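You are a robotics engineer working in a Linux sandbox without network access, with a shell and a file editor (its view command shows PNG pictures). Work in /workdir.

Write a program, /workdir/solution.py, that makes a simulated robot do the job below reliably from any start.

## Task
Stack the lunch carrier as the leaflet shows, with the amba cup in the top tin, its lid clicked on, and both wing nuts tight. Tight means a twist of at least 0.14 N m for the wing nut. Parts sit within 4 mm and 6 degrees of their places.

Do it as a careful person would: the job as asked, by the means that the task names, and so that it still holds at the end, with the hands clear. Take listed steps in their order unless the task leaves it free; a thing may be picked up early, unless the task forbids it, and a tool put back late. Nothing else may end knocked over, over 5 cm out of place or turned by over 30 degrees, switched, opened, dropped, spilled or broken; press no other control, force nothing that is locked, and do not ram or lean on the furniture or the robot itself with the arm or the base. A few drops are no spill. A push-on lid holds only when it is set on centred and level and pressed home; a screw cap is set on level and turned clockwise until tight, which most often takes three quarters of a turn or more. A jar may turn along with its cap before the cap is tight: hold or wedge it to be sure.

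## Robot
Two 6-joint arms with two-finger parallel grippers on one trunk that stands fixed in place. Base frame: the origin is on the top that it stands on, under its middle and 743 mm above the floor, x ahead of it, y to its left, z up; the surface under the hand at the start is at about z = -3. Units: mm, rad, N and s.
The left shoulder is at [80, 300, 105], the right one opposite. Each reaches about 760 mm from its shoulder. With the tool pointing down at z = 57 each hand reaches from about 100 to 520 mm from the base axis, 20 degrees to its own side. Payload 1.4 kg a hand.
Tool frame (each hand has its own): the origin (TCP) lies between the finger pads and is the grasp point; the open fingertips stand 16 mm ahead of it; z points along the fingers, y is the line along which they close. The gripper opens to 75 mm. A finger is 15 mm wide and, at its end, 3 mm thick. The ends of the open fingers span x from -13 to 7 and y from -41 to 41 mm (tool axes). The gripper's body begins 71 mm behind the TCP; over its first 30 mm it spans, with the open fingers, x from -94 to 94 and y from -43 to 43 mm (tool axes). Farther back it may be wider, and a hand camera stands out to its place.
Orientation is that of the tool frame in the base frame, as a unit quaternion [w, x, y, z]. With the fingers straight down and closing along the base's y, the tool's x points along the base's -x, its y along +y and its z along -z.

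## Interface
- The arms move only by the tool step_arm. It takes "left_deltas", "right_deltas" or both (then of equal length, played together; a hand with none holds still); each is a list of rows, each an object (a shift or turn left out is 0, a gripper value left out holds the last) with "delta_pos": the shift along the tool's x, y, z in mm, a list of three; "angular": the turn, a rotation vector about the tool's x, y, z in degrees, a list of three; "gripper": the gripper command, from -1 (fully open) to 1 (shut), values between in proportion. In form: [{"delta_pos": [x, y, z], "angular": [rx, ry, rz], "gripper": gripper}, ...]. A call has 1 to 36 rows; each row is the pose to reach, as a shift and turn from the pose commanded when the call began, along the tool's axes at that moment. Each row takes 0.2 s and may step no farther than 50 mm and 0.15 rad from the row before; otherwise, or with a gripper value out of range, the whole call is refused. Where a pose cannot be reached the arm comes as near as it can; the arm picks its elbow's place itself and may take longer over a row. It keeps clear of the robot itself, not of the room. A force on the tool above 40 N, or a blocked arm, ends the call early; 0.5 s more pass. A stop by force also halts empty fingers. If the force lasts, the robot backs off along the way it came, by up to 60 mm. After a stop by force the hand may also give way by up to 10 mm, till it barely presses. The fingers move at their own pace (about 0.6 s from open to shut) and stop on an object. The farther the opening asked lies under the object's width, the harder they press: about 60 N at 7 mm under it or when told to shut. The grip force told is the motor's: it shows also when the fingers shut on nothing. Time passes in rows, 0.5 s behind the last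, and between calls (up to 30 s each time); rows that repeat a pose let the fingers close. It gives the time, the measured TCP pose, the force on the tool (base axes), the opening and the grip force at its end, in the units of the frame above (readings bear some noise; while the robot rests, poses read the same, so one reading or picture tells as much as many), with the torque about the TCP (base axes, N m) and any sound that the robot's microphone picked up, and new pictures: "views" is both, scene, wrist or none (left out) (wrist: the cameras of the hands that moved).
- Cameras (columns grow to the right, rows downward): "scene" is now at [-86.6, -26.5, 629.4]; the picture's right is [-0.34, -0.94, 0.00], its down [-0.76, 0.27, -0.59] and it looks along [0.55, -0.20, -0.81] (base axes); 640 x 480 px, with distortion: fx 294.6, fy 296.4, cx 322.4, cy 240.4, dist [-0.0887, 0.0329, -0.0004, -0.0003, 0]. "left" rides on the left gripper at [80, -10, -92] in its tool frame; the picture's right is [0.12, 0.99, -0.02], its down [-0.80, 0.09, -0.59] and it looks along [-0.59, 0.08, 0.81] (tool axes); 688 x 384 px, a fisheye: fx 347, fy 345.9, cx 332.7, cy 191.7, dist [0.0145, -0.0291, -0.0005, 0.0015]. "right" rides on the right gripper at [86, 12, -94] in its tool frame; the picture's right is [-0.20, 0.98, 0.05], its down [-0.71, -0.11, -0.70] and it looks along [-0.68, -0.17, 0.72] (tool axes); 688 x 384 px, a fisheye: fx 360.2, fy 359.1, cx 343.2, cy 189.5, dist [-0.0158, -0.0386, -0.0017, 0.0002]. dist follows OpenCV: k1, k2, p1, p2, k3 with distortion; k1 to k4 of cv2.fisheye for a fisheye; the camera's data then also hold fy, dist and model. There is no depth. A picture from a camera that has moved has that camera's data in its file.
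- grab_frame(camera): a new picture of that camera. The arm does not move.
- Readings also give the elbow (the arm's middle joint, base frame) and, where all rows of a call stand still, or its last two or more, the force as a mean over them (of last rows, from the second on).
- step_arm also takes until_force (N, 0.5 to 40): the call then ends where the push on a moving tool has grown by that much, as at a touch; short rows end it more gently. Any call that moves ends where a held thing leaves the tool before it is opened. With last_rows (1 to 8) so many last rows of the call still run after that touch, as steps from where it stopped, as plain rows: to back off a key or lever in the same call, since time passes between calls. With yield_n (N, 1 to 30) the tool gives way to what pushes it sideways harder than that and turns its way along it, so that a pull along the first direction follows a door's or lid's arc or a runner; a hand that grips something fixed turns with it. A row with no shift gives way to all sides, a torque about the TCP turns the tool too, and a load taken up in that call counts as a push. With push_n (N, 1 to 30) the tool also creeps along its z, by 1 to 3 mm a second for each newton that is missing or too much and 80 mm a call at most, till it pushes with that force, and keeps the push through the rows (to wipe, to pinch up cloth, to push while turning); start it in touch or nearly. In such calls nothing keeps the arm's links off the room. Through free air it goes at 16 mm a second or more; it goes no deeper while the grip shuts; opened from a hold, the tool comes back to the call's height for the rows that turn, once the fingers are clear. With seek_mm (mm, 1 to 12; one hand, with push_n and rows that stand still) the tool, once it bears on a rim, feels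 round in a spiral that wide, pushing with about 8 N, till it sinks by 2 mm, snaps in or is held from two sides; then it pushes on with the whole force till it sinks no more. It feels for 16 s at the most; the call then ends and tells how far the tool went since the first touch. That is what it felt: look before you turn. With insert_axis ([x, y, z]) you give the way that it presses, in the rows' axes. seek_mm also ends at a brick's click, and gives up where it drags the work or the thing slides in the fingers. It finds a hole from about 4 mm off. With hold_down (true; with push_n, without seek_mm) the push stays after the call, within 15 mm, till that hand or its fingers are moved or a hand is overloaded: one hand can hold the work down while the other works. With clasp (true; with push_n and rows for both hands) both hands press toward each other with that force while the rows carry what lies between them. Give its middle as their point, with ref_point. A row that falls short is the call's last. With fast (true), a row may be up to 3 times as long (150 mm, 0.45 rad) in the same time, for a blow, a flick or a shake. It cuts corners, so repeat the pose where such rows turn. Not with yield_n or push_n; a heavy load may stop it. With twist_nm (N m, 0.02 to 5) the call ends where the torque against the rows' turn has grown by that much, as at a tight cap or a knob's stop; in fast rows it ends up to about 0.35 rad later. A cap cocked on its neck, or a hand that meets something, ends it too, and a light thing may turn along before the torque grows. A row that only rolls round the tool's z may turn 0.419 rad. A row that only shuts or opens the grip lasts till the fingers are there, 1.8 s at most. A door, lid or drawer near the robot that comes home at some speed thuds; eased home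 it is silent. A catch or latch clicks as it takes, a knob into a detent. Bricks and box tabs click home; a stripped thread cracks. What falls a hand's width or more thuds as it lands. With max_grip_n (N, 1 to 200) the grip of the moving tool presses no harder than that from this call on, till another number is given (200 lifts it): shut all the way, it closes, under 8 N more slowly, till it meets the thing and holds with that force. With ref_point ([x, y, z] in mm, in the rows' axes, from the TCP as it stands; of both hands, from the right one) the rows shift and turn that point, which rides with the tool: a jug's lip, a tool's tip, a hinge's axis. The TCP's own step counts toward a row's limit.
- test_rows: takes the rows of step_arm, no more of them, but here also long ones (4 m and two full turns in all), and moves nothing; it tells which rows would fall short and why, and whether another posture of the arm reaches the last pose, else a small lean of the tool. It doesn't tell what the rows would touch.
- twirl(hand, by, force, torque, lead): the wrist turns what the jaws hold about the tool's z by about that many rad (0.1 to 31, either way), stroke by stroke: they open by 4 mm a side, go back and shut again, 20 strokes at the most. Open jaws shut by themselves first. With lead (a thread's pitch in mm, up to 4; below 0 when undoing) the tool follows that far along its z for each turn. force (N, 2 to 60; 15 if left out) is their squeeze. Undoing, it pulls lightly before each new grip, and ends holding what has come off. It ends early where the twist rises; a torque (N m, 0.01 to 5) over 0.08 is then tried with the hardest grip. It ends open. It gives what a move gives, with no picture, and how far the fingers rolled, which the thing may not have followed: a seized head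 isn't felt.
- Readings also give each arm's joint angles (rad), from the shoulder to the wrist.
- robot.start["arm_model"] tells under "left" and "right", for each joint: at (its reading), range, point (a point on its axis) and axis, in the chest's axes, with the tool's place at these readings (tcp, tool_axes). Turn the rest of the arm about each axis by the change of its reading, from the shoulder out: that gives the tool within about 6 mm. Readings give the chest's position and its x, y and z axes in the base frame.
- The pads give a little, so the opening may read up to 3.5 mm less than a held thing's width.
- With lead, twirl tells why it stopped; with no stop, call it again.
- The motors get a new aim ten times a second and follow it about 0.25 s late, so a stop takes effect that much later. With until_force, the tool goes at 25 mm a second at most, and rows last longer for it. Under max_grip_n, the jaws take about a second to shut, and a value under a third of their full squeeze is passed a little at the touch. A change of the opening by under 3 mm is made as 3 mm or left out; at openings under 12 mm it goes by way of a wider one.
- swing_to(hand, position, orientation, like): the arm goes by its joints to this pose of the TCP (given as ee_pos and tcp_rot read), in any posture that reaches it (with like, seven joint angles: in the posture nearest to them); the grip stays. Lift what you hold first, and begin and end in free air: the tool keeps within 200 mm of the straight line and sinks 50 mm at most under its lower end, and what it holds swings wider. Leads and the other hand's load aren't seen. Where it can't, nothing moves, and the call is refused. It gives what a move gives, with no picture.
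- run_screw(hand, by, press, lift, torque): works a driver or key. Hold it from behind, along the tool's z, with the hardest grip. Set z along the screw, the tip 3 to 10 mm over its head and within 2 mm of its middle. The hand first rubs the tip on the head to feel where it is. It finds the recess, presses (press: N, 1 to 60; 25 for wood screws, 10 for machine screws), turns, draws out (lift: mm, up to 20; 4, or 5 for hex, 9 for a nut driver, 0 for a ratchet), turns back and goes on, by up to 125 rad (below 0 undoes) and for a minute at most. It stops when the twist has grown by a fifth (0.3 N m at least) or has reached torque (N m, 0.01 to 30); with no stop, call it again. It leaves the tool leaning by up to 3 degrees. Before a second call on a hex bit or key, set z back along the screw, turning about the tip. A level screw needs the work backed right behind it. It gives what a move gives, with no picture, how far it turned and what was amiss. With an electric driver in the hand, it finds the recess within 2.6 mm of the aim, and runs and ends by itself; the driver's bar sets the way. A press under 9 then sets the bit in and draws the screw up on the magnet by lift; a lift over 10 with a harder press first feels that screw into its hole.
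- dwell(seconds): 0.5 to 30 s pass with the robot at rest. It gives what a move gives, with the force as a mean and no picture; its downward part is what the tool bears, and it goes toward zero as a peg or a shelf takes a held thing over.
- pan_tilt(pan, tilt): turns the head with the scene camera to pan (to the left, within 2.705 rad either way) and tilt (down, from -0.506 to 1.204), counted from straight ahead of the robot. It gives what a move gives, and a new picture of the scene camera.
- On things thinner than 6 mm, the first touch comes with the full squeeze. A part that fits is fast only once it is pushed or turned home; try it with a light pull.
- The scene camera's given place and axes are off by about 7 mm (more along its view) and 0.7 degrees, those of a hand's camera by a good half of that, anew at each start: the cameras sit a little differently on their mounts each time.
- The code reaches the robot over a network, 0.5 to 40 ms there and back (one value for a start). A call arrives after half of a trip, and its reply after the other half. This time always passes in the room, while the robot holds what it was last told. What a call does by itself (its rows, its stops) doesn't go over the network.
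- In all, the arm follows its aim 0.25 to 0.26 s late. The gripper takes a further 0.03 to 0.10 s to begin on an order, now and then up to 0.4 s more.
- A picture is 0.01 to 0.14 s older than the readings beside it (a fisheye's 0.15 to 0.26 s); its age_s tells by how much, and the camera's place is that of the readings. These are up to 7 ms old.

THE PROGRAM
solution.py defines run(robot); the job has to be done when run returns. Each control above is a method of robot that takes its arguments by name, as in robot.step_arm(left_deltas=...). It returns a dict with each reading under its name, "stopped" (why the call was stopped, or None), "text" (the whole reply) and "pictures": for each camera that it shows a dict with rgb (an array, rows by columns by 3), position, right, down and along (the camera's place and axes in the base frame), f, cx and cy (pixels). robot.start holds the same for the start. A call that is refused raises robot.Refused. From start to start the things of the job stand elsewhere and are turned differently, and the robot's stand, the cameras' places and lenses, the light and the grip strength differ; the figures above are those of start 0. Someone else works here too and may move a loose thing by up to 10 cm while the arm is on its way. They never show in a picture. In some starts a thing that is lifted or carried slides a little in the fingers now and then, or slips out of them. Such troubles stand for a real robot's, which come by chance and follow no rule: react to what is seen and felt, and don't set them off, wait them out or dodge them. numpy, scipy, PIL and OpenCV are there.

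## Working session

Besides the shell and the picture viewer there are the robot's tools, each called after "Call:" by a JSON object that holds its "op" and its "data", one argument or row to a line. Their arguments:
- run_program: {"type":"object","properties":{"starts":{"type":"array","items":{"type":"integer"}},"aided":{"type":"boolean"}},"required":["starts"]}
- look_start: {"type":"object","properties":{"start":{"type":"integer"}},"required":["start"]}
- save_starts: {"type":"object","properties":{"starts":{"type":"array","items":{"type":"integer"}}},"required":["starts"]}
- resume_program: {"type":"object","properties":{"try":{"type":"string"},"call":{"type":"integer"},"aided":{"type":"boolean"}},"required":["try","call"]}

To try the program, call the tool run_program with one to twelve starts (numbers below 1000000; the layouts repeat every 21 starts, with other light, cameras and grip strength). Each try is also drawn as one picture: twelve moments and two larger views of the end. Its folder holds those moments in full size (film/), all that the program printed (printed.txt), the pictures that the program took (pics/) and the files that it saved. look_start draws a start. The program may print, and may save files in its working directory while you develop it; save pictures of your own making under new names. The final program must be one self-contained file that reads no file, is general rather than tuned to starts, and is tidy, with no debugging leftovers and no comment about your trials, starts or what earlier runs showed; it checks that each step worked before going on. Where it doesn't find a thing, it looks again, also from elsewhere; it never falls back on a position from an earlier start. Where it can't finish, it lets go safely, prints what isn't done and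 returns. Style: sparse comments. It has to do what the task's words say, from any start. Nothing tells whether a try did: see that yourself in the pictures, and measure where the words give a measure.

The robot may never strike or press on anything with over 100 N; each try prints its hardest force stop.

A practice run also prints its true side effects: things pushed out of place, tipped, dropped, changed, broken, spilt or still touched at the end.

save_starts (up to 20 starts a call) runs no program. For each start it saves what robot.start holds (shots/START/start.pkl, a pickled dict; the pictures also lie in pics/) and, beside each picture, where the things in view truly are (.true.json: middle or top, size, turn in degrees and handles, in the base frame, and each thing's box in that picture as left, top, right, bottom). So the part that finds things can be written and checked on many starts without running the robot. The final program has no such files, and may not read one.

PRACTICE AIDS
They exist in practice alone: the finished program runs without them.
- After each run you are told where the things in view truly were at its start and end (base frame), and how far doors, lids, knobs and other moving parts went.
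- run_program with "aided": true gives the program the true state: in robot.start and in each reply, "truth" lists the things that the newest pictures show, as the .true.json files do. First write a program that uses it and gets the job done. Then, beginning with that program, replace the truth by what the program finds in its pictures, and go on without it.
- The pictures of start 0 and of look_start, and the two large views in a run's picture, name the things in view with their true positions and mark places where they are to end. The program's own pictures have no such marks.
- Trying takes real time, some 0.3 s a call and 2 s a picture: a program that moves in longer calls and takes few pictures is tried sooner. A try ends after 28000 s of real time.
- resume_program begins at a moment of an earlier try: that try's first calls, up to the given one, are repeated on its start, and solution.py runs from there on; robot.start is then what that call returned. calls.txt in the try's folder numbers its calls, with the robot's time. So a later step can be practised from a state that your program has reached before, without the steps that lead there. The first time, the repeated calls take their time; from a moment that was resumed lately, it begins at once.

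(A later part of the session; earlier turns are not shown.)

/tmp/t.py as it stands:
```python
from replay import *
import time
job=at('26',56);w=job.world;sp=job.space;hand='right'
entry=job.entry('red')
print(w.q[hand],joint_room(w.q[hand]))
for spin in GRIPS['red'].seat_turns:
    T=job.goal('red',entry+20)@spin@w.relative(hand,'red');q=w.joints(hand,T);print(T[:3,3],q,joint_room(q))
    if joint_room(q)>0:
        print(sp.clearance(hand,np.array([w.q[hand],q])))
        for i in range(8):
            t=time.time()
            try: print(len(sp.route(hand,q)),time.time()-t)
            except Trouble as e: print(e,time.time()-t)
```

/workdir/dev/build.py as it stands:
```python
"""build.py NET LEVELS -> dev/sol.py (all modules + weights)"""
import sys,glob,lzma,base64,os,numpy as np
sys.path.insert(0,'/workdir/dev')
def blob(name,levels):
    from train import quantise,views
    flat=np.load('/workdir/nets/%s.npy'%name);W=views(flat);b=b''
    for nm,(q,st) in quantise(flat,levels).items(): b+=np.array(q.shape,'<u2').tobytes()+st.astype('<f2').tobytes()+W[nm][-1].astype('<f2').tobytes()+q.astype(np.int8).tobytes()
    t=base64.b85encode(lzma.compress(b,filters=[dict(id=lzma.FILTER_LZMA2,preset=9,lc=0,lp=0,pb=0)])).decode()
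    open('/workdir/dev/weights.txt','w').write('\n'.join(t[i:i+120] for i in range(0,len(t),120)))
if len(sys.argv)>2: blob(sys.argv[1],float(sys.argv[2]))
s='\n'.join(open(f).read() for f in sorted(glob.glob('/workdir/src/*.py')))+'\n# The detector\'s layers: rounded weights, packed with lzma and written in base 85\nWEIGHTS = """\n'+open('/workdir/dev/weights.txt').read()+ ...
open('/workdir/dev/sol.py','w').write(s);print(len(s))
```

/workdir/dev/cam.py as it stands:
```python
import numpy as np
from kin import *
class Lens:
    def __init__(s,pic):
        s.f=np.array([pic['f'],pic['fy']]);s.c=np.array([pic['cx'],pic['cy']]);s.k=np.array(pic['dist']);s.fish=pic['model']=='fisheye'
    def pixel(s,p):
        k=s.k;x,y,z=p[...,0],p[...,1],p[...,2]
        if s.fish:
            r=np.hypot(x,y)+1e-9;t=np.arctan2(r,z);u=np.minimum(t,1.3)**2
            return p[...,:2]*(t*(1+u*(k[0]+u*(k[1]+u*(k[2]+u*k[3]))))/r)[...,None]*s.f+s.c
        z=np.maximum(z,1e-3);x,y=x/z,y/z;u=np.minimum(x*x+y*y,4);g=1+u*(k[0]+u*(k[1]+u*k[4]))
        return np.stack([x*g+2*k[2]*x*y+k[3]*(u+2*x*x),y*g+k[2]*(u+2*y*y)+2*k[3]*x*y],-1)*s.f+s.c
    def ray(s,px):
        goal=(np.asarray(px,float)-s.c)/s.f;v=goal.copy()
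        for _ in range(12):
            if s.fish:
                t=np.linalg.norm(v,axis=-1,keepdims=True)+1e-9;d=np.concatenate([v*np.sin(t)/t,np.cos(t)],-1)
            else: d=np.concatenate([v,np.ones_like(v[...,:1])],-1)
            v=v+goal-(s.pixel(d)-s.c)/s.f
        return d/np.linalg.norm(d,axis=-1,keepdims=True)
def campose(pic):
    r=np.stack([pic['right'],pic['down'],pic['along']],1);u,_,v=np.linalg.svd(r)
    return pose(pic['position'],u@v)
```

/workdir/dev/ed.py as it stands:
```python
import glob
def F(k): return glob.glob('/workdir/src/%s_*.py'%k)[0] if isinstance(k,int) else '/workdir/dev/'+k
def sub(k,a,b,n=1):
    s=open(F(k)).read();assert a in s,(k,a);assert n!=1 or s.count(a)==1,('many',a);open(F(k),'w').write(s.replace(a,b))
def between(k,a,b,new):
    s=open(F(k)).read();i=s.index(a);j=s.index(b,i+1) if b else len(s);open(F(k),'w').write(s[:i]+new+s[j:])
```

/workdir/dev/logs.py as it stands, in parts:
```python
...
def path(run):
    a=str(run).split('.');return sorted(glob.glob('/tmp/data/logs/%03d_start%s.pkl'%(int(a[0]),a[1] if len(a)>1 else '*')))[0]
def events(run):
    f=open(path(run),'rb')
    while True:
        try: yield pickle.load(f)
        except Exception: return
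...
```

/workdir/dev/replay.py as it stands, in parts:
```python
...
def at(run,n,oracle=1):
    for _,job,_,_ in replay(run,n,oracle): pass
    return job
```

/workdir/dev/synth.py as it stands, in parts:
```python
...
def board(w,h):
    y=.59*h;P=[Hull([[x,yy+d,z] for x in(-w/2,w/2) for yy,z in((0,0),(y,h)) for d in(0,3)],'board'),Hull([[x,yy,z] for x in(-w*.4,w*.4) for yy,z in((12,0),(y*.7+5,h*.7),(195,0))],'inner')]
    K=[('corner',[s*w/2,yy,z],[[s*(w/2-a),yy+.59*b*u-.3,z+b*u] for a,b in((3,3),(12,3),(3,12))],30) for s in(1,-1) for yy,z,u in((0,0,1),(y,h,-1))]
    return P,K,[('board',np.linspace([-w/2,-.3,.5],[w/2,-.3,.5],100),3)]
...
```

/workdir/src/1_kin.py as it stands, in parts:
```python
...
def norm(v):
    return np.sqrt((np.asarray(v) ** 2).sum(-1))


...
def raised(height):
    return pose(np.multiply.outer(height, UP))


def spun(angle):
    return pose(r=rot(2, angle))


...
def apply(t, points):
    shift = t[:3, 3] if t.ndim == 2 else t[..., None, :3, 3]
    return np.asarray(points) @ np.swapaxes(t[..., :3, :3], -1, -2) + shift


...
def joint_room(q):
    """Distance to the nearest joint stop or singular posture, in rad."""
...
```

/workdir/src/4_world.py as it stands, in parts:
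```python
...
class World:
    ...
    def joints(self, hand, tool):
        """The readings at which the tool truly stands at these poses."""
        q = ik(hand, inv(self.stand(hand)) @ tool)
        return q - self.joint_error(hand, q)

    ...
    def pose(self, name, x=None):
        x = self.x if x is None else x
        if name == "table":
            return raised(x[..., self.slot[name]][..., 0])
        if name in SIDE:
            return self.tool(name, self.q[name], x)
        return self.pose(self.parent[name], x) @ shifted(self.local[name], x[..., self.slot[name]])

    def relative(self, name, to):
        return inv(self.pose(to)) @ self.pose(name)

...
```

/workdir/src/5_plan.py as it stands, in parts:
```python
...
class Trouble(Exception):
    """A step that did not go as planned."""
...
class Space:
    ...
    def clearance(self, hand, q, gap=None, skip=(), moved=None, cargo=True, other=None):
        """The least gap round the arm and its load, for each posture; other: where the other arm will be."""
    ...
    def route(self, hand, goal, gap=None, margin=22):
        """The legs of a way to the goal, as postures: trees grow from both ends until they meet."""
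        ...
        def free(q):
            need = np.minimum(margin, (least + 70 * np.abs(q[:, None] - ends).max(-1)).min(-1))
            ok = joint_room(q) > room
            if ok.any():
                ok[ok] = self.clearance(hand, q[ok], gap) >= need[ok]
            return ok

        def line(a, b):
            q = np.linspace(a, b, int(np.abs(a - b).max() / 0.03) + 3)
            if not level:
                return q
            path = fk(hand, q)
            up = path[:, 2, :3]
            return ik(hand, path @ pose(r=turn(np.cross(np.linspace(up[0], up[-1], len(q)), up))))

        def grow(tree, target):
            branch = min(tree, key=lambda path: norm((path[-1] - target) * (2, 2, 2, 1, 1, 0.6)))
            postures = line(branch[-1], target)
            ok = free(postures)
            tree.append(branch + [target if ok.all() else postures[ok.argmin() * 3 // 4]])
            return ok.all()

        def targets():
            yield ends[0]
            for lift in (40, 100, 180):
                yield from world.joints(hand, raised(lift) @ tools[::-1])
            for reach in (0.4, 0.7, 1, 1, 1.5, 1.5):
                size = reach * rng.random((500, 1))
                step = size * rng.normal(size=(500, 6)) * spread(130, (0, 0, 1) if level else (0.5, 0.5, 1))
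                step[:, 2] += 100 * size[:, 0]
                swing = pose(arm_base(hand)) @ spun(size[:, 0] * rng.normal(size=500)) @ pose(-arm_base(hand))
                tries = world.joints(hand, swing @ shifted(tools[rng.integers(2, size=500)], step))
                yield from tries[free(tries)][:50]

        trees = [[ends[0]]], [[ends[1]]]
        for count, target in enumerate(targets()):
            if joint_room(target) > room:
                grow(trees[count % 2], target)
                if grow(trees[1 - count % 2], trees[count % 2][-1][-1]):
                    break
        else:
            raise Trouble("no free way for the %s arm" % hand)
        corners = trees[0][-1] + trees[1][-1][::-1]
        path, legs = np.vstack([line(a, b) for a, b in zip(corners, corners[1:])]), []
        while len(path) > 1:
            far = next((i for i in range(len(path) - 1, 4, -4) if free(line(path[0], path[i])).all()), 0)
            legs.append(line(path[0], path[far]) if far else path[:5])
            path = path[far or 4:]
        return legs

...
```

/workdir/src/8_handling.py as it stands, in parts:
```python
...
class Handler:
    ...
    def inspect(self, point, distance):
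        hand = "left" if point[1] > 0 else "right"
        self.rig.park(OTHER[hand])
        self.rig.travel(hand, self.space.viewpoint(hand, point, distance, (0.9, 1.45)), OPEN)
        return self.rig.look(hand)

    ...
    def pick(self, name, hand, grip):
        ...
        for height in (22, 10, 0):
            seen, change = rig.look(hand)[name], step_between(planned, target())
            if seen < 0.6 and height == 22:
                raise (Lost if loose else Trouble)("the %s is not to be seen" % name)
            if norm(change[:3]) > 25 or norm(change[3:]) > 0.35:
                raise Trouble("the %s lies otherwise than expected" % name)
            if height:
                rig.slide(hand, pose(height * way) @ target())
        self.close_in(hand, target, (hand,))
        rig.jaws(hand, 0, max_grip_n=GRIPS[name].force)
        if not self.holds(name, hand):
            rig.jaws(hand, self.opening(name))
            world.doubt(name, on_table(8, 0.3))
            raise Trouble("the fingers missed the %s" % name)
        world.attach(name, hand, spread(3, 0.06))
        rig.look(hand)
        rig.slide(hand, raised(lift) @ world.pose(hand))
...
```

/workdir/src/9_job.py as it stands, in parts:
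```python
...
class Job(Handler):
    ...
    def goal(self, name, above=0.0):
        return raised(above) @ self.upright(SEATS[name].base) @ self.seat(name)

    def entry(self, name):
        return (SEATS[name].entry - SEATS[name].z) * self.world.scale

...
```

```bash
cd /workdir/dev; python3 - <<'EOF'
from replay import *
job=at('26',56);w=job.world;sp=job.space;hand='right'
T=job.goal('red',job.entry('red')+20)@spun(np.pi)@w.relative(hand,'red')
q=w.joints(hand,raised(np.arange(0,120,10))@T);print(joint_room(q));print(sp.clearance(hand,q));print(np.abs(q-q[0]).max(-1))
q=w.joints(hand,raised(np.arange(0,220,20))@w.pose(hand));print(joint_room(q));print(sp.clearance(hand,q))
q=np.linspace(w.joints(hand,raised(180)@w.pose(hand)),w.joints(hand,raised(40)@T),20);print(joint_room(q));print(sp.clearance(hand,q));print(sp.clearance(hand,q,skip=('frame',)))
print(sp.board[0][:3,3],sp.board[1],T[:3,2])
EOF
```

```text
[ 0.3  0.2  0.2  0.1 -0.  -1.  -1.  -1.  -1.  -1.  -1.  -1. ]
[ 8.1  8.5 14.7 23.6 33.1  nan  nan  nan  nan  nan  nan  nan]
[0.  0.1 0.2 0.3 0.5 nan nan nan nan nan nan nan]
[0.7 0.7 0.7 0.6 0.6 0.5 0.5 0.4 0.4 0.3 0.2]
[50. 52. 52. 52. 52. 52. 52. 52. 52. 52. 52.]
[ 0.3  0.3  0.3  0.2  0.2  0.2  0.2  0.2  0.2  0.1  0.1  0.1  0.1  0.1  0.1  0.   0.   0.  -0.  -0. ]
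[52.  52.  52.  52.  52.  52.  52.  52.  52.  52.  52.  52.  52.  52.  52.  33.7 35.6 47.6 36.5 33.1]
[52. 52. 52. 52. 52. 52. 52. 52. 52. 52. 52. 52. 52. 52. 52. 52. 52. 52. 52. 52.]
[ 547.9 -164.6   -8.9] 229.0 [ 0.5  0.2 -0.8]
```

```bash
cd /workdir/dev; python3 - <<'EOF'
from ed import *
sub(5,'''            need = np.minimum(margin, (least + 70 * np.abs(q[:, None] - ends).max(-1)).min(-1))
''','''            gone = norm(apply(fk(hand, q)[:, None] - fk(hand, ends), PALM[::4, :3] * (1, 3, 1) + 80 * UP)).max(-1)
            need = np.minimum(margin, (least + gone / 9).min(-1))
''')
sub(5,"for lift in (40, 100, 180):","for lift in (25, 50, 100, 180):")
sub(5,'''        else:
            raise Trouble("no free way''','''        else:
            if margin > 10:
                return self.route(hand, goal, gap, 10)
            raise Trouble("no free way''')
EOF
python3 build.py; python3 - < /tmp/t.py
```

```text
392112
[-0.4  0.1  0.4 -1.1 -0.1 -0.2] 0.7417198124425681
[281.6 137.2 246.9] [nan nan nan nan nan nan] -1.0
[311.9  36.9 246.9] [ 1.   0.3 -0.6 -0.3 -0.3 -0.5] 0.25215617245973265
[49.9  8.1]
3 7.898552179336548
3 5.815969467163086
3 0.6329460144042969
3 6.641131162643433
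2 2.62251353263855
4 1.1846144199371338
3 4.19694185256958
3 2.556671619415283
```

```bash
cd /workdir/dev; python3 - <<'EOF'
from replay import *
import sol,inspect,textwrap
job=at('26',56);w=job.world;sp=job.space;hand='right'
T=job.goal('red',job.entry('red')+20)@spun(np.pi)@w.relative(hand,'red')
src=textwrap.dedent(inspect.getsource(Space.route)).replace("        return ok.all()","        if len(tree)<12: print(tree is trees[1],fk(hand,branch[-1])[:3,3].round(),fk(hand,target)[:3,3].round(),ok.argmin(),len(ok),ok.all(),joint_room(postures[ok.argmin()]).round(2),self.clearance(hand,postures[ok.argmin()]).round(1))\n        return ok.all()")
exec(src,vars(sol));sol.route(sp,hand,w.joints(hand,T))
EOF
```

```text
False [ 423. -454.  101.] [ 423. -454.  101.] 0 3 True 0.74 49.9
True [306.  52. 256.] [ 423. -454.  101.] 1 49 False 0.26 -1.5
True [306.  52. 256.] [306.  52. 281.] 0 11 True 0.25 8.1
False [ 423. -454.  101.] [306.  52. 281.] 36 49 False 0.29 14.2
False [ 423. -454.  101.] [ 423. -454.  126.] 0 6 True 0.74 49.9
True [306.  52. 256.] [ 423. -454.  126.] 1 49 False 0.26 -1.2
False [ 423. -454.  126.] [ 423. -453.  151.] 0 6 True 0.7 52.0
True [306.  52. 256.] [ 423. -453.  151.] 1 49 False 0.26 -0.9
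False [ 423. -453.  151.] [ 424. -453.  201.] 0 10 True 0.65 52.0
True [306.  52. 256.] [ 424. -453.  201.] 1 49 False 0.26 -0.5
False [ 424. -453.  201.] [ 424. -453.  281.] 0 19 True 0.54 52.0
True [306.  52. 256.] [ 424. -453.  281.] 1 49 False 0.25 -0.3
True [306.  52. 256.] [ 432. -512.  144.] 1 53 False 0.26 -1.5
False [ 468. -143.  212.] [306.  52. 256.] 9 23 False 0.34 16.9
False [ 424. -453.  201.] [ 471. -281.  184.] 0 22 True 0.54 52.0
True [306.  52. 256.] [ 471. -281.  184.] 1 38 False 0.27 -0.6
True [306.  52. 256.] [ 455. -361.  174.] 1 41 False 0.26 -0.9
False [436. -80. 225.] [306.  52. 256.] 3 17 False 0.34 16.9
False [424. -60. 229.] [306.  52. 257.] 1 16 False 0.34 17.5
True [306.  52. 256.] [424. -60. 229.] 1 16 False 0.26 -1.8
```

```bash
cd /workdir/dev; python3 - <<'EOF'
from ed import *
between(5,"        def grow(","        def targets",'''        def grow(tree, target):
            branch = min(tree, key=lambda path: norm((path[-1] - target) * (2, 2, 2, 1, 1, 0.6)) * rng.uniform(1, 3))
            postures = line(branch[-1], target)
            ok = free(postures)
            if ok.all() or ok.argmin() > 2:
                tree.append(branch + [target if ok.all() else postures[ok.argmin() * 3 // 4]])
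            return ok.all()

''')
EOF
python3 build.py; python3 - < /tmp/t.py
```

```text
392180
[-0.4  0.1  0.4 -1.1 -0.1 -0.2] 0.7417198124425681
[281.6 137.2 246.9] [nan nan nan nan nan nan] -1.0
[311.9  36.9 246.9] [ 1.   0.3 -0.6 -0.3 -0.3 -0.5] 0.25215617245973265
[49.9  8.1]
3 0.5096836090087891
3 0.8049256801605225
3 2.070010185241699
4 1.9010367393493652
3 2.1835384368896484
3 0.6743419170379639
3 0.46875739097595215
3 2.376554489135742
```

```bash
cd /workdir/dev; echo 1700 > /tmp/data/LIMIT; pkill -f train.py; cat > janitor.sh <<'EOF'
#!/bin/bash
while true; do find /workdir/runs/*/pics -type f -mmin +1 -delete 2>/dev/null; free -m | awk '/Mem/{print strftime("%H:%M"),$7}' >> /tmp/data/mem.log; sleep 60; done
EOF
chmod +x janitor.sh; setsid nohup ./janitor.sh >/dev/null 2>&1 &
sed -i 's/self.close_in(hand, target, (hand,))/self.close_in(hand, target, (hand,))/' ../src/8_handling.py
```

```text
(no output)
```

Call:
{"op": "run_program", "data": {
  "starts": [2,8,9,12,14,6,7,10,15,16],
  "aided": true
}}

```text
start 2: the program ran to its end; ended at 2000 s after 1606 calls; force stops 1, the hardest at 41 N; side effects: tiffin handle is still touched; picture: runs/027_start2/film.png
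truly, at the start (base frame, mm): carrier frame middle [363.0, 53.0, 94.0], turned 138.0 degrees; red stew tin middle [666.0, 464.0, 13.0], turned -147.0 degrees; green dolma tin middle [371.0, 286.0, 13.0], turned 178.0 degrees; blue rice tin middle [353.0, -160.0, 13.0], turned -134.0 degrees; cream salad tin middle [543.0, 234.0, 13.0], turned -139.0 degrees; amba cup middle [263.0, 115.0, 4.0], turned -59.0 degrees; steel carrier lid middle [233.0, -93.0, 6.0], turned -77.0 degrees; carrier handle middle [411.0, 455.0, 16.0], turned -135.0 degrees; yellow cup lid middle [192.0, 51.0, -4.0], turned 117.0 degrees; wing nut middle [48.0, -71.0, -2.0], turned 77.0 degrees; wing nut middle [196.0, -190.0, -2.0], turned -59.0 degrees; peg block middle [281.0, -349.0, 2.0], turned -127.0 degrees; lunch carrier leaflet middle [579.0, -110.0, 127.0], turned -121.0 degrees
truly, at the end (base frame, mm): carrier frame middle [271.0, 20.0, 44.0], turned 125.0 degrees; red stew tin middle [331.0, 63.0, 44.0], turned 125.0 degrees; green dolma tin middle [299.0, 41.0, 43.0], turned 125.0 degrees; blue rice tin middle [268.0, 18.0, 43.0], turned -55.0 degrees; cream salad tin middle [233.0, -4.0, 43.0], turned 130.0 degrees; steel carrier lid middle [212.0, -25.0, 43.0], turned -45.0 degrees; carrier handle middle [171.0, -42.0, 42.0], turned 111.0 degrees; wing nut middle [154.0, 14.0, 29.0], turned 127.0 degrees; wing nut middle [169.0, 23.0, -2.0], turned -60.0 degrees; peg block middle [281.0, -349.0, 2.0], turned -127.0 degrees; lunch carrier leaflet middle [579.0, -110.0, 127.0], turned -121.0 degrees
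fra:15/0 red:80/0 gre:162/0 blu:229/0 cre:278/0 cup:319/0 cap:380/0 lid:555/1 han:631/0 nut:673/0 nut:1340/0   File "/workdir/dev/sol.py", line 1010, in slide
  File "/workdir/dev/sol.py", line 991, in follow
  File "/workdir/dev/sol.py", line 979, in send
sol.Trouble: stopped in row 9 (left hand): the force on the tool passed its limit at 41 N (the readings are from after the stop); the commanded pose is now the measured one
calls 1606 cpu 206 real 2914

start 8: the program ran to its end; ended at 1491 s after 1135 calls; force stops 0; side effects: none; picture: runs/027_start8/film.png
truly, at the start (base frame, mm): carrier frame middle [299.0, 106.0, 104.0], turned 175.0 degrees; red stew tin middle [536.0, 420.0, 17.0], turned -177.0 degrees; green dolma tin middle [321.0, 482.0, 17.0], turned 10.0 degrees; blue rice tin middle [211.0, -155.0, 17.0], turned -29.0 degrees; cream salad tin middle [413.0, 240.0, 17.0], turned -78.0 degrees; amba cup middle [95.0, 139.0, 8.0], turned -54.0 degrees; steel carrier lid middle [240.0, 290.0, 9.0], turned -140.0 degrees; carrier handle middle [207.0, -457.0, 20.0], turned -118.0 degrees; yellow cup lid middle [584.0, -271.0, -1.0], turned -20.0 degrees; wing nut middle [594.0, -274.0, 10.0], turned -80.0 degrees; wing nut middle [324.0, -255.0, 1.0], turned -158.0 degrees; peg block middle [355.0, -363.0, 16.0], turned -109.0 degrees; lunch carrier leaflet middle [610.0, 55.0, 134.0], turned -93.0 degrees
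truly, at the end (base frame, mm): carrier frame middle [149.0, 148.0, 104.0], turned -40.0 degrees; red stew tin middle [149.0, 149.0, 23.0], turned -40.0 degrees; green dolma tin middle [149.0, 148.0, 65.0], turned 140.0 degrees; blue rice tin middle [148.0, 147.0, 106.0], turned 140.0 degrees; cream salad tin middle [148.0, 147.0, 148.0], turned 140.0 degrees; steel carrier lid middle [146.0, 146.0, 179.0], turned 67.0 degrees; carrier handle middle [148.0, 147.0, 219.0], turned 140.0 degrees; wing nut middle [200.0, 104.0, 210.0], turned -105.0 degrees; wing nut middle [228.0, 93.0, 1.0], turned -28.0 degrees; peg block middle [355.0, -363.0, 16.0], turned -109.0 degrees
fra:15/0 red:85/0 gre:144/0 blu:202/0 cre:257/0 cup:301/0 cap:384/1 lid:425/0 han:499/0 nut:547/1 nut:995/0   File "/workdir/dev/sol.py", line 1308, in stage
  File "/workdir/dev/h.py", line 56, in g
  File "/workdir/dev/sol.py", line 1298, in shift
sol.Lost: there is no way to move the second nut
calls 1135 cpu 130 real 1934

start 9: the program ran to its end; ended at 1867 s after 1378 calls; force stops 0; side effects: none; picture: runs/027_start9/film.png
truly, at the start (base frame, mm): carrier frame middle [353.0, -223.0, 101.0], turned 172.0 degrees; red stew tin middle [413.0, -51.0, 17.0], turned -95.0 degrees; green dolma tin middle [139.0, -121.0, 17.0], turned 3.0 degrees; blue rice tin middle [190.0, 79.0, 17.0], turned 176.0 degrees; cream salad tin middle [396.0, -399.0, 17.0], turned -75.0 degrees; amba cup middle [308.0, -502.0, 8.0], turned 100.0 degrees; steel carrier lid middle [204.0, -374.0, 10.0], turned -128.0 degrees; carrier handle middle [537.0, 180.0, 20.0], turned 79.0 degrees; yellow cup lid middle [181.0, -592.0, 0.0], turned -2.0 degrees; wing nut middle [216.0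, -598.0, 2.0], turned -1.0 degrees; wing nut middle [471.0, -541.0, 2.0], turned 15.0 degrees; peg block middle [344.0, -626.0, 6.0], turned -109.0 degrees
truly, at the end (base frame, mm): carrier frame middle [288.0, 108.0, 101.0], turned 80.0 degrees; red stew tin middle [287.0, 108.0, 23.0], turned -100.0 degrees; green dolma tin middle [288.0, 108.0, 63.0], turned -100.0 degrees; blue rice tin middle [289.0, 107.0, 104.0], turned 80.0 degrees; cream salad tin middle [288.0, 107.0, 144.0], turned -100.0 degrees; steel carrier lid middle [288.0, 105.0, 175.0], turned 154.0 degrees; carrier handle middle [288.0, 106.0, 213.0], turned -100.0 degrees; wing nut middle [300.0, 172.0, 204.0], turned 46.0 degrees; wing nut middle [276.0, 43.0, 204.0], turned 33.0 degrees; peg block middle [344.0, -626.0, 6.0], turned -109.0 degrees; lunch carrier leaflet middle [615.0, -279.0, 132.0], turned -94.0 degrees
fra:38/0 red:94/0 gre:152/0 blu:205/0 cre:256/0 cup:298/0 cap:438/0 lid:501/1 han:576/0 nut:637/0 nut:928/0 sec:1058/2 sec:1372/0 calls 1378 cpu 184 real 2507

start 12: the program ran to its end; ended at 624 s after 451 calls; force stops 0; side effects: none; picture: runs/027_start12/film.png
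truly, at the start (base frame, mm): carrier frame middle [346.0, 189.0, 94.0], turned 6.0 degrees; red stew tin middle [401.0, -82.0, 13.0], turned -92.0 degrees; green dolma tin middle [361.0, 562.0, 13.0], turned 163.0 degrees; blue rice tin middle [195.0, -9.0, 13.0], turned -176.0 degrees; cream salad tin middle [489.0, 332.0, 13.0], turned -108.0 degrees; amba cup middle [215.0, -211.0, 4.0], turned -74.0 degrees; steel carrier lid middle [192.0, 389.0, 6.0], turned -87.0 degrees; carrier handle middle [577.0, 555.0, 15.0], turned 18.0 degrees; yellow cup lid middle [568.0, -276.0, -4.0], turned 16.0 degrees; wing nut middle [433.0, -341.0, -2.0], turned -18.0 degrees; wing nut middle [325.0, -302.0, -2.0], turned 134.0 degrees; peg block middle [466.0, -220.0, 2.0], turned -76.0 degrees; lunch carrier leaflet middle [620.0, -24.0, 115.0], turned -94.0 degrees
truly, at the end (base frame, mm): carrier frame middle [328.0, 58.0, 94.0], turned -74.0 degrees; red stew tin middle [328.0, 59.0, 19.0], turned -74.0 degrees; green dolma tin middle [328.0, 57.0, 58.0], turned 106.0 degrees; blue rice tin middle [329.0, 59.0, 97.0], turned 106.0 degrees; cream salad tin middle [328.0, 58.0, 136.0], turned -74.0 degrees; steel carrier lid middle [327.0, 58.0, 165.0], turned -104.0 degrees; carrier handle middle [577.0, 555.0, 15.0], turned 18.0 degrees; wing nut middle [433.0, -341.0, -2.0], turned -18.0 degrees; wing nut middle [325.0, -302.0, -2.0], turned 134.0 degrees; peg block middle [466.0, -220.0, 2.0], turned -76.0 degrees; myrtle sprig middle [236.0, -885.0, 93.0], turned -98.0 degrees
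fra:38/0 red:103/0 gre:161/0 blu:211/0 cre:261/0 cup:296/0 cap:349/0 lid:385/0   File "/workdir/dev/sol.py", line 1308, in stage
  File "/workdir/dev/h.py", line 56, in g
  File "/workdir/dev/sol.py", line 1298, in shift
sol.Lost: there is no way to move the handle
calls 451 cpu 99 real 754

start 14: the program ran to its end; ended at 1938 s after 1534 calls; force stops 0; side effects: none; picture: runs/027_start14/film.png
truly, at the start (base frame, mm): carrier frame middle [257.0, 142.0, 103.0], turned 9.0 degrees; red stew tin middle [197.0, -30.0, 20.0], turned -162.0 degrees; green dolma tin middle [238.0, 342.0, 20.0], turned 136.0 degrees; blue rice tin middle [461.0, 62.0, 20.0], turned 152.0 degrees; cream salad tin middle [633.0, 530.0, 20.0], turned 62.0 degrees; amba cup middle [449.0, -54.0, 11.0], turned -116.0 degrees; steel carrier lid middle [511.0, 259.0, 13.0], turned -88.0 degrees; carrier handle middle [392.0, 617.0, 23.0], turned 13.0 degrees; yellow cup lid middle [269.0, -151.0, 3.0], turned -19.0 degrees; wing nut middle [284.0, -315.0, 5.0], turned -125.0 degrees; wing nut middle [273.0, -172.0, 14.0], turned -78.0 degrees; peg block middle [348.0, -266.0, 9.0], turned -45.0 degrees; lunch carrier leaflet middle [680.0, 66.0, 135.0], turned -98.0 degrees
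truly, at the end (base frame, mm): carrier frame middle [473.0, 365.0, 103.0], turned 126.0 degrees; red stew tin middle [472.0, 365.0, 26.0], turned -55.0 degrees; green dolma tin middle [474.0, 365.0, 66.0], turned -55.0 degrees; blue rice tin middle [474.0, 365.0, 106.0], turned -54.0 degrees; cream salad tin middle [474.0, 365.0, 145.0], turned 126.0 degrees; steel carrier lid middle [473.0, 366.0, 176.0], turned 80.0 degrees; carrier handle middle [375.0, 446.0, 155.0], turned 154.0 degrees; wing nut middle [435.0, 417.0, 205.0], turned 136.0 degrees; wing nut middle [355.0, -112.0, 5.0], turned -165.0 degrees; lunch carrier leaflet middle [680.0, 66.0, 135.0], turned -98.0 degrees
fra:15/0 red:76/0 gre:161/0 blu:221/0 cre:269/0 cup:304/0 cap:377/0 lid:421/0 han:540/1 nut:617/1   File "/workdir/dev/sol.py", line 1628, in persist
  File "/workdir/dev/h.py", line 56, in g
  File "/workdir/dev/sol.py", line 1596, in tighten
sol.Trouble: no room to turn the nut
calls 1534 cpu 141 real 2718

start 6: the program ran to its end; ended at 842 s after 643 calls; force stops 0; side effects: none; picture: runs/027_start6/film.png
truly, at the start (base frame, mm): carrier frame middle [284.0, 301.0, 94.0], turned 162.0 degrees; red stew tin middle [419.0, 96.0, 12.0], turned -89.0 degrees; green dolma tin middle [183.0, 516.0, 12.0], turned -126.0 degrees; blue rice tin middle [421.0, 759.0, 12.0], turned -166.0 degrees; cream salad tin middle [408.0, 503.0, 12.0], turned -103.0 degrees; amba cup middle [101.0, -155.0, 3.0], turned 60.0 degrees; steel carrier lid middle [169.0, 713.0, 5.0], turned 174.0 degrees; carrier handle middle [145.0, 65.0, 14.0], turned 166.0 degrees; yellow cup lid middle [289.0, -226.0, -5.0], turned -63.0 degrees; wing nut middle [356.0, -45.0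, -3.0], turned -118.0 degrees; wing nut middle [422.0, -182.0, -3.0], turned 79.0 degrees; lunch carrier leaflet middle [630.0, 357.0, 120.0], turned -88.0 degrees; peg block middle [474.0, -73.0, 11.0], turned -63.0 degrees
truly, at the end (base frame, mm): carrier frame middle [246.0, -76.0, 94.0], turned 163.0 degrees; red stew tin middle [247.0, -76.0, 18.0], turned 163.0 degrees; green dolma tin middle [246.0, -76.0, 57.0], turned 164.0 degrees; blue rice tin middle [247.0, -77.0, 97.0], turned 163.0 degrees; cream salad tin middle [245.0, -75.0, 136.0], turned 163.0 degrees; steel carrier lid middle [245.0, -74.0, 166.0], turned -37.0 degrees; carrier handle middle [245.0, -76.0, 204.0], turned 163.0 degrees; wing nut middle [184.0, -58.0, 202.0], turned -18.0 degrees; myrtle sprig middle [321.0, -746.0, 98.0], turned -91.0 degrees; red candle middle [171.0, -742.0, 48.0], turned -91.0 degrees; myrtle sprig middle [319.0, -830.0, 98.0], turned -91.0 degrees; red candle middle [170.0, -799.0, 48.0], turned -91.0 degrees; candle block middle [319.0, -830.0, 16.0], turned -91.0 degrees; lunch carrier leaflet middle [630.0, 357.0, 120.0], turned -88.0 degrees; candle block middle [169.0, -828.0, 6.0], turned -91.0 degrees; yellow candle middle [169.0, -856.0, 48.0], turned -91.0 degrees
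fra:43/0 red:112/0 gre:182/0 blu:272/1 cre:324/0 cup:380/2 cap:453/0 lid:493/0 han:553/0 nut:613/0   File "/workdir/dev/h.py", line 56, in g
  File "/workdir/dev/sol.py", line 1411, in watch
  File "/workdir/dev/sol.py", line 901, in viewpoint
sol.Trouble: no place to look from
calls 643 cpu 145 real 1106

start 7: the program ran to its end; ended at 1931 s after 1446 calls; force stops 0; side effects: tiffin nut1 is still touched; picture: runs/027_start7/film.png
truly, at the start (base frame, mm): carrier frame middle [240.0, 311.0, 105.0], turned 68.0 degrees; red stew tin middle [358.0, 150.0, 20.0], turned -56.0 degrees; green dolma tin middle [2.0, 449.0, 20.0], turned 161.0 degrees; blue rice tin middle [-19.0, 650.0, 20.0], turned 64.0 degrees; cream salad tin middle [286.0, 557.0, 20.0], turned -65.0 degrees; amba cup middle [137.0, -65.0, 10.0], turned -21.0 degrees; steel carrier lid middle [67.0, 143.0, 12.0], turned -79.0 degrees; carrier handle middle [175.0, 791.0, 22.0], turned 124.0 degrees; yellow cup lid middle [260.0, -189.0, 2.0], turned 158.0 degrees; wing nut middle [268.0, 169.0, 3.0], turned 19.0 degrees; wing nut middle [276.0, -11.0, 3.0], turned 64.0 degrees; lunch carrier leaflet middle [547.0, 337.0, 134.0], turned -80.0 degrees; peg block middle [398.0, -93.0, 19.0], turned -55.0 degrees; myrtle sprig middle [445.0, -702.0, 92.0], turned -79.0 degrees
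truly, at the end (base frame, mm): carrier frame middle [248.0, 200.0, 105.0], turned -62.0 degrees; red stew tin middle [247.0, 199.0, 25.0], turned -62.0 degrees; green dolma tin middle [247.0, 200.0, 67.0], turned -62.0 degrees; blue rice tin middle [247.0, 201.0, 108.0], turned 119.0 degrees; cream salad tin middle [249.0, 198.0, 151.0], turned 118.0 degrees; steel carrier lid middle [248.0, 202.0, 182.0], turned 126.0 degrees; carrier handle middle [249.0, 198.0, 223.0], turned -62.0 degrees; wing nut middle [280.0, 141.0, 211.0], turned 124.0 degrees; wing nut middle [215.0, 254.0, 223.0], turned 137.0 degrees; lunch carrier leaflet middle [547.0, 337.0, 134.0], turned -80.0 degrees; peg block middle [398.0, -93.0, 19.0], turned -55.0 degrees
fra:36/0 red:104/0 gre:183/0 blu:244/0 cre:289/0 cup:319/0 cap:401/0 lid:439/0 han:503/0 nut:572/0 nut:953/4   File "/workdir/dev/h.py", line 56, in g
  File "/workdir/dev/sol.py", line 1411, in watch
  File "/workdir/dev/sol.py", line 901, in viewpoint
sol.Trouble: no place to look from
calls 1446 cpu 220 real 2456

start 10: the program ran to its end; ended at 844 s after 651 calls; force stops 0; side effects: none; picture: runs/027_start10/film.png
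truly, at the start (base frame, mm): carrier frame middle [248.0, 143.0, 104.0], turned 61.0 degrees; red stew tin middle [203.0, 373.0, 21.0], turned -82.0 degrees; green dolma tin middle [379.0, 405.0, 21.0], turned -101.0 degrees; blue rice tin middle [396.0, -18.0, 21.0], turned 130.0 degrees; cream salad tin middle [123.0, -59.0, 21.0], turned -87.0 degrees; amba cup middle [295.0, -200.0, 12.0], turned 105.0 degrees; steel carrier lid middle [30.0, 512.0, 13.0], turned -2.0 degrees; carrier handle middle [311.0, 597.0, 23.0], turned -57.0 degrees; yellow cup lid middle [378.0, -329.0, 3.0], turned -159.0 degrees; wing nut middle [300.0, -261.0, 5.0], turned -38.0 degrees; wing nut middle [425.0, -118.0, 5.0], turned -176.0 degrees; peg block middle [429.0, -181.0, 9.0], turned -37.0 degrees; lunch carrier leaflet middle [572.0, 226.0, 142.0], turned -89.0 degrees
truly, at the end (base frame, mm): carrier frame middle [250.0, 128.0, 104.0], turned 70.0 degrees; red stew tin middle [251.0, 128.0, 26.0], turned -110.0 degrees; green dolma tin middle [251.0, 127.0, 67.0], turned -110.0 degrees; blue rice tin middle [250.0, 128.0, 107.0], turned -110.0 degrees; cream salad tin middle [249.0, 129.0, 147.0], turned -110.0 degrees; steel carrier lid middle [249.0, 128.0, 177.0], turned -163.0 degrees; carrier handle middle [251.0, 128.0, 216.0], turned -110.0 degrees; wing nut middle [323.0, 173.0, 8.0], turned 138.0 degrees; myrtle sprig middle [345.0, -852.0, 107.0], turned -87.0 degrees; red candle middle [196.0, -861.0, 54.0], turned -87.0 degrees; lunch carrier leaflet middle [572.0, 226.0, 142.0], turned -89.0 degrees
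fra:15/0 red:103/0 gre:165/0 blu:256/1 cre:305/0 cup:377/1 cap:465/1 lid:508/0 han:567/0   File "/workdir/dev/sol.py", line 1308, in stage
  File "/workdir/dev/h.py", line 56, in g
  File "/workdir/dev/sol.py", line 1298, in shift
sol.Lost: there is no way to move the nut
calls 651 cpu 108 real 993

start 15: the program ran to its end; ended at 2153 s after 1700 calls; force stops 0; side effects: tiffin pegs was pushed out of place; picture: runs/027_start15/film.png
truly, at the start (base frame, mm): carrier frame middle [449.0, -158.0, 101.0], turned 10.0 degrees; red stew tin middle [213.0, -80.0, 15.0], turned -25.0 degrees; green dolma tin middle [258.0, 201.0, 15.0], turned 78.0 degrees; blue rice tin middle [227.0, -492.0, 15.0], turned -120.0 degrees; cream salad tin middle [458.0, 62.0, 15.0], turned 97.0 degrees; amba cup middle [240.0, -244.0, 5.0], turned -151.0 degrees; steel carrier lid middle [468.0, 263.0, 7.0], turned 148.0 degrees; carrier handle middle [484.0, -387.0, 17.0], turned -93.0 degrees; yellow cup lid middle [379.0, -561.0, -3.0], turned -28.0 degrees; wing nut middle [521.0, -246.0, -2.0], turned -11.0 degrees; wing nut middle [483.0, -608.0, -2.0], turned -131.0 degrees; peg block middle [566.0, -525.0, 14.0], turned -91.0 degrees; lunch carrier leaflet middle [647.0, -53.0, 126.0], turned -86.0 degrees
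truly, at the end (base frame, mm): carrier frame middle [289.0, 85.0, 101.0], turned -36.0 degrees; red stew tin middle [289.0, 86.0, 21.0], turned -36.0 degrees; green dolma tin middle [288.0, 85.0, 62.0], turned -36.0 degrees; blue rice tin middle [287.0, 85.0, 104.0], turned -36.0 degrees; cream salad tin middle [287.0, 85.0, 145.0], turned -36.0 degrees; steel carrier lid middle [287.0, 83.0, 177.0], turned 130.0 degrees; carrier handle middle [288.0, 85.0, 217.0], turned -36.0 degrees; wing nut middle [343.0, 46.0, 207.0], turned -108.0 degrees; wing nut middle [234.0, 125.0, 210.0], turned 168.0 degrees; lunch carrier leaflet middle [647.0, -53.0, 126.0], turned -86.0 degrees
fra:42/0 red:109/0 gre:172/0 blu:231/0 cre:284/0 cup:322/0 cap:378/0 lid:422/0 han:542/2 nut:752/1 nut:1180/0 sec:1269/1   File "/workdir/dev/sol.py", line 1194, in close_in
  File "/workdir/dev/sol.py", line 941, in look
  File "/workdir/dev/h.py", line 28, in f
SystemError: call limit
calls 1701 cpu 198 real 3025

start 16: the program ran to its end; ended at 1186 s after 860 calls; force stops 0; side effects: tiffin nut0 is still touched; picture: runs/027_start16/film.png
truly, at the start (base frame, mm): carrier frame middle [279.0, 265.0, 101.0], turned -167.0 degrees; red stew tin middle [334.0, 451.0, 18.0], turned -116.0 degrees; green dolma tin middle [53.0, 602.0, 18.0], turned 12.0 degrees; blue rice tin middle [140.0, 23.0, 18.0], turned 110.0 degrees; cream salad tin middle [154.0, 450.0, 18.0], turned -165.0 degrees; amba cup middle [223.0, -170.0, 9.0], turned -100.0 degrees; steel carrier lid middle [387.0, 56.0, 11.0], turned 62.0 degrees; carrier handle middle [378.0, 623.0, 21.0], turned -154.0 degrees; yellow cup lid middle [273.0, -62.0, 1.0], turned -159.0 degrees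; wing nut middle [500.0, -219.0, 2.0], turned -180.0 degrees; wing nut middle [401.0, -211.0, 2.0], turned 58.0 degrees; lunch carrier leaflet middle [582.0, 332.0, 119.0], turned -82.0 degrees; peg block middle [488.0, -68.0, 7.0], turned -128.0 degrees
truly, at the end (base frame, mm): carrier frame middle [242.0, 136.0, 101.0], turned 157.0 degrees; red stew tin middle [242.0, 135.0, 24.0], turned 157.0 degrees; green dolma tin middle [242.0, 135.0, 64.0], turned 157.0 degrees; blue rice tin middle [242.0, 135.0, 103.0], turned 157.0 degrees; cream salad tin middle [242.0, 135.0, 143.0], turned 157.0 degrees; steel carrier lid middle [242.0, 136.0, 174.0], turned 25.0 degrees; carrier handle middle [242.0, 137.0, 212.0], turned 157.0 degrees; wing nut middle [173.0, 162.0, 228.0], turned 155.0 degrees; wing nut middle [401.0, -211.0, 2.0], turned 58.0 degrees; lunch carrier leaflet middle [582.0, 332.0, 119.0], turned -82.0 degrees
fra:40/0 red:100/0 gre:159/0 blu:212/0 cre:265/0 cup:302/0 cap:364/0 lid:418/1 han:562/2   File "/workdir/dev/h.py", line 56, in g
  File "/workdir/dev/sol.py", line 1411, in watch
  File "/workdir/dev/sol.py", line 901, in viewpoint
sol.Trouble: no place to look from
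calls 860 cpu 151 real 1374
```

```bash
cd /workdir/dev; pgrep -af "janitor|train.py"; du -sh /workdir /tmp/data/logs /tmp/data/syn; sort -k2 -n /tmp/data/mem.log | head -1; for d in ../runs/027_*; do echo "== ${d##*_}"; grep -a "TROUBLE\|REFUSED" $d/trace.txt | sed -E 's/^ *([0-9]+) +[0-9.]+ \.*TROUBLE/\1/' | cut -c1-60 | awk '{k=$0; sub(/^[0-9]+ /,"",k); if(k!=p) printf "%s; ",$0; else printf "%s,",$1; p=k}'; echo; done; grep -ah "heard" ../runs/027_*/trace.txt | sed -E 's/.*heard/heard/' | cut -c1-40| sort | uniq -c
```

```text
2.2G	/workdir
2.6G	/tmp/data/logs
7.3G	/tmp/data/syn
== start10
184 stopped in row 7 (left hand): the held thing left the to; 328 no place to look from; 398,590 stopped in row 31 (right hand): the held thing left the ; 599 the nut lies otherwise than expected; 609,615 there is no way to move the nut; 624,633,642,651,
== start12
386 there is no way to move the handle; 397,406,415,424,433,442,451,
== start14
485 no free way for the left arm; 561 no room to set the nut down; 1491 no room to turn the nut; 1498,1504,1510,1516,1522,1528,1534,
== start15
439 stopped in row 5 (right hand): the held thing left the t; 457 stopped in row 7 (right hand): the held thing left the t; 568 no free way for the left arm; 1188 the second nut lies otherwise than expected; 
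== start16
370 the lid lies otherwise than expected; 483 stopped in row 7 (right hand): the held thing left the t; 506 no place to look from; 576 the fingers missed the nut; 619 no place to look from; 652,684,748,783,822,860,
== start2
499 the lid does not go on; 1439 out of reach; 1473 the fingers missed the second nut; 1496,1519,1565 the left arm fell short; 1579,1593,1606 stopped in row 9 (left hand): the force on the tool pas; 
== start6
203 no place to look from; 327 the right arm fell short; 334,615 no place to look from; 619,623,627,631,635,639,643,
== start7
574 no place to look from; 578,582,586,1100 out of reach; 1223 no grip suits the second nut; 1246 the fingers missed the second nut; 1269,1319,1346 no place to look from; 1409,1446,
== start8
302 there is no way to move the nut; 503 the nut lies otherwise than expected; 1014 the fingers missed the second nut; 1037,1064 no place to look from; 1101 stopped in row 5 (right hand): the held thing left the ; 1108 there is no way to move the second nut; 1117,1126,1135,
== start9
461 stopped in row 5 (right hand): the held thing left the t; 932 the second nut lies otherwise than expected; 992 out of reach; 
     10 heard: snap
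      1 heard: thud | stopped in row 31 (right hsort: cannot read: /tmp/data/mem.log: No such file or directory
```

```bash
cd /workdir/dev; rm -rf /workdir/runs/*/pics; ls /tmp/data janitor.sh; sed -n 88,94p synth.py | cut -c1-420; python3 - <<'EOF'
from logs import *
for r in('27.9','27.12','27.2'):
  for i,e in enumerate(events(r)):
    if e[0]=='call' and e[3].get('truth'):
        t=[t for t in e[3]['truth'] if 'leaflet' in t['name'] or 'peg' in t['name']]
        if len(t)>1: print(t);break
EOF
```

```text
janitor.sh

/tmp/data:
LIMIT
ckpt
det
logs
probe.pkl
real
syn
        if rng.random()<.6:
            for h in SIDE: hands[h]=(np.nan_to_num(ik(h,pose([U(200,380),U(250,520)*SIDE[h],U(110,150)],aim(0,.2))),nan=-.3),75)
    else: T=fk(cam,hands[cam][0])@M
    for nn,Tn in pos.items(): TH.append(Thing(nn,build(nn.rstrip('01'),rng),Tn,k))
    for h,(q,gap) in hands.items(): TH+=[Thing('hand',hand_model(gap,cams[h][1],h==cam),fk(h,q)),Thing('arm',arm_model(h,q),np.eye(4))]
    TH.append(Thing('board',board(bw,bw*.632),B));TH[-1].w=bw
    TH.append(Thing('post',([cyl((-62,0,0),(-62,0,25),48,'post'),cyl((-62,0,25),(-62,0,55),34,'dark'),cyl((-62,0,0),(-110,0,540),17,'post')],[],[]),np.eye(4)))
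[{'name': 'peg block', 'centre': [344.0, -626.0, 6.0], 'size': [105.0, 42.0, 21.0], 'yaw': -109.0, 'tilt': 0, 'foot_top_z': [-5.0, 16.0]}, {'name': 'lunch carrier leaflet', 'centre': [615.0, -279.0, 132.0], 'size': [433.0, 199.0, 273.0], 'yaw': -94.0, 'tilt': 0, 'foot_top_z': [-5.0, 269.0]}]
[{'name': 'peg block', 'centre': [466.0, -220.0, 2.0], 'size': [102.0, 41.0, 20.0], 'yaw': -76.0, 'tilt': 0, 'foot_top_z': [-8.0, 12.0]}, {'name': 'lunch carrier leaflet', 'centre': [620.0, -24.0, 115.0], 'size': [390.0, 179.0, 246.0], 'yaw': -94.0, 'tilt': 0, 'foot_top_z': [-8.0, 238.0]}]
[{'name': 'peg block', 'centre': [281.0, -349.0, 2.0], 'size': [102.0, 41.0, 20.0], 'yaw': -127.0, 'tilt': 0, 'foot_top_z': [-8.0, 12.0]}, {'name': 'lunch carrier leaflet', 'centre': [579.0, -110.0, 127.0], 'size': [429.0, 197.0, 271.0], 'yaw': -121.0, 'tilt': 0, 'foot_top_z': [-8.0, 263.0]}]
```

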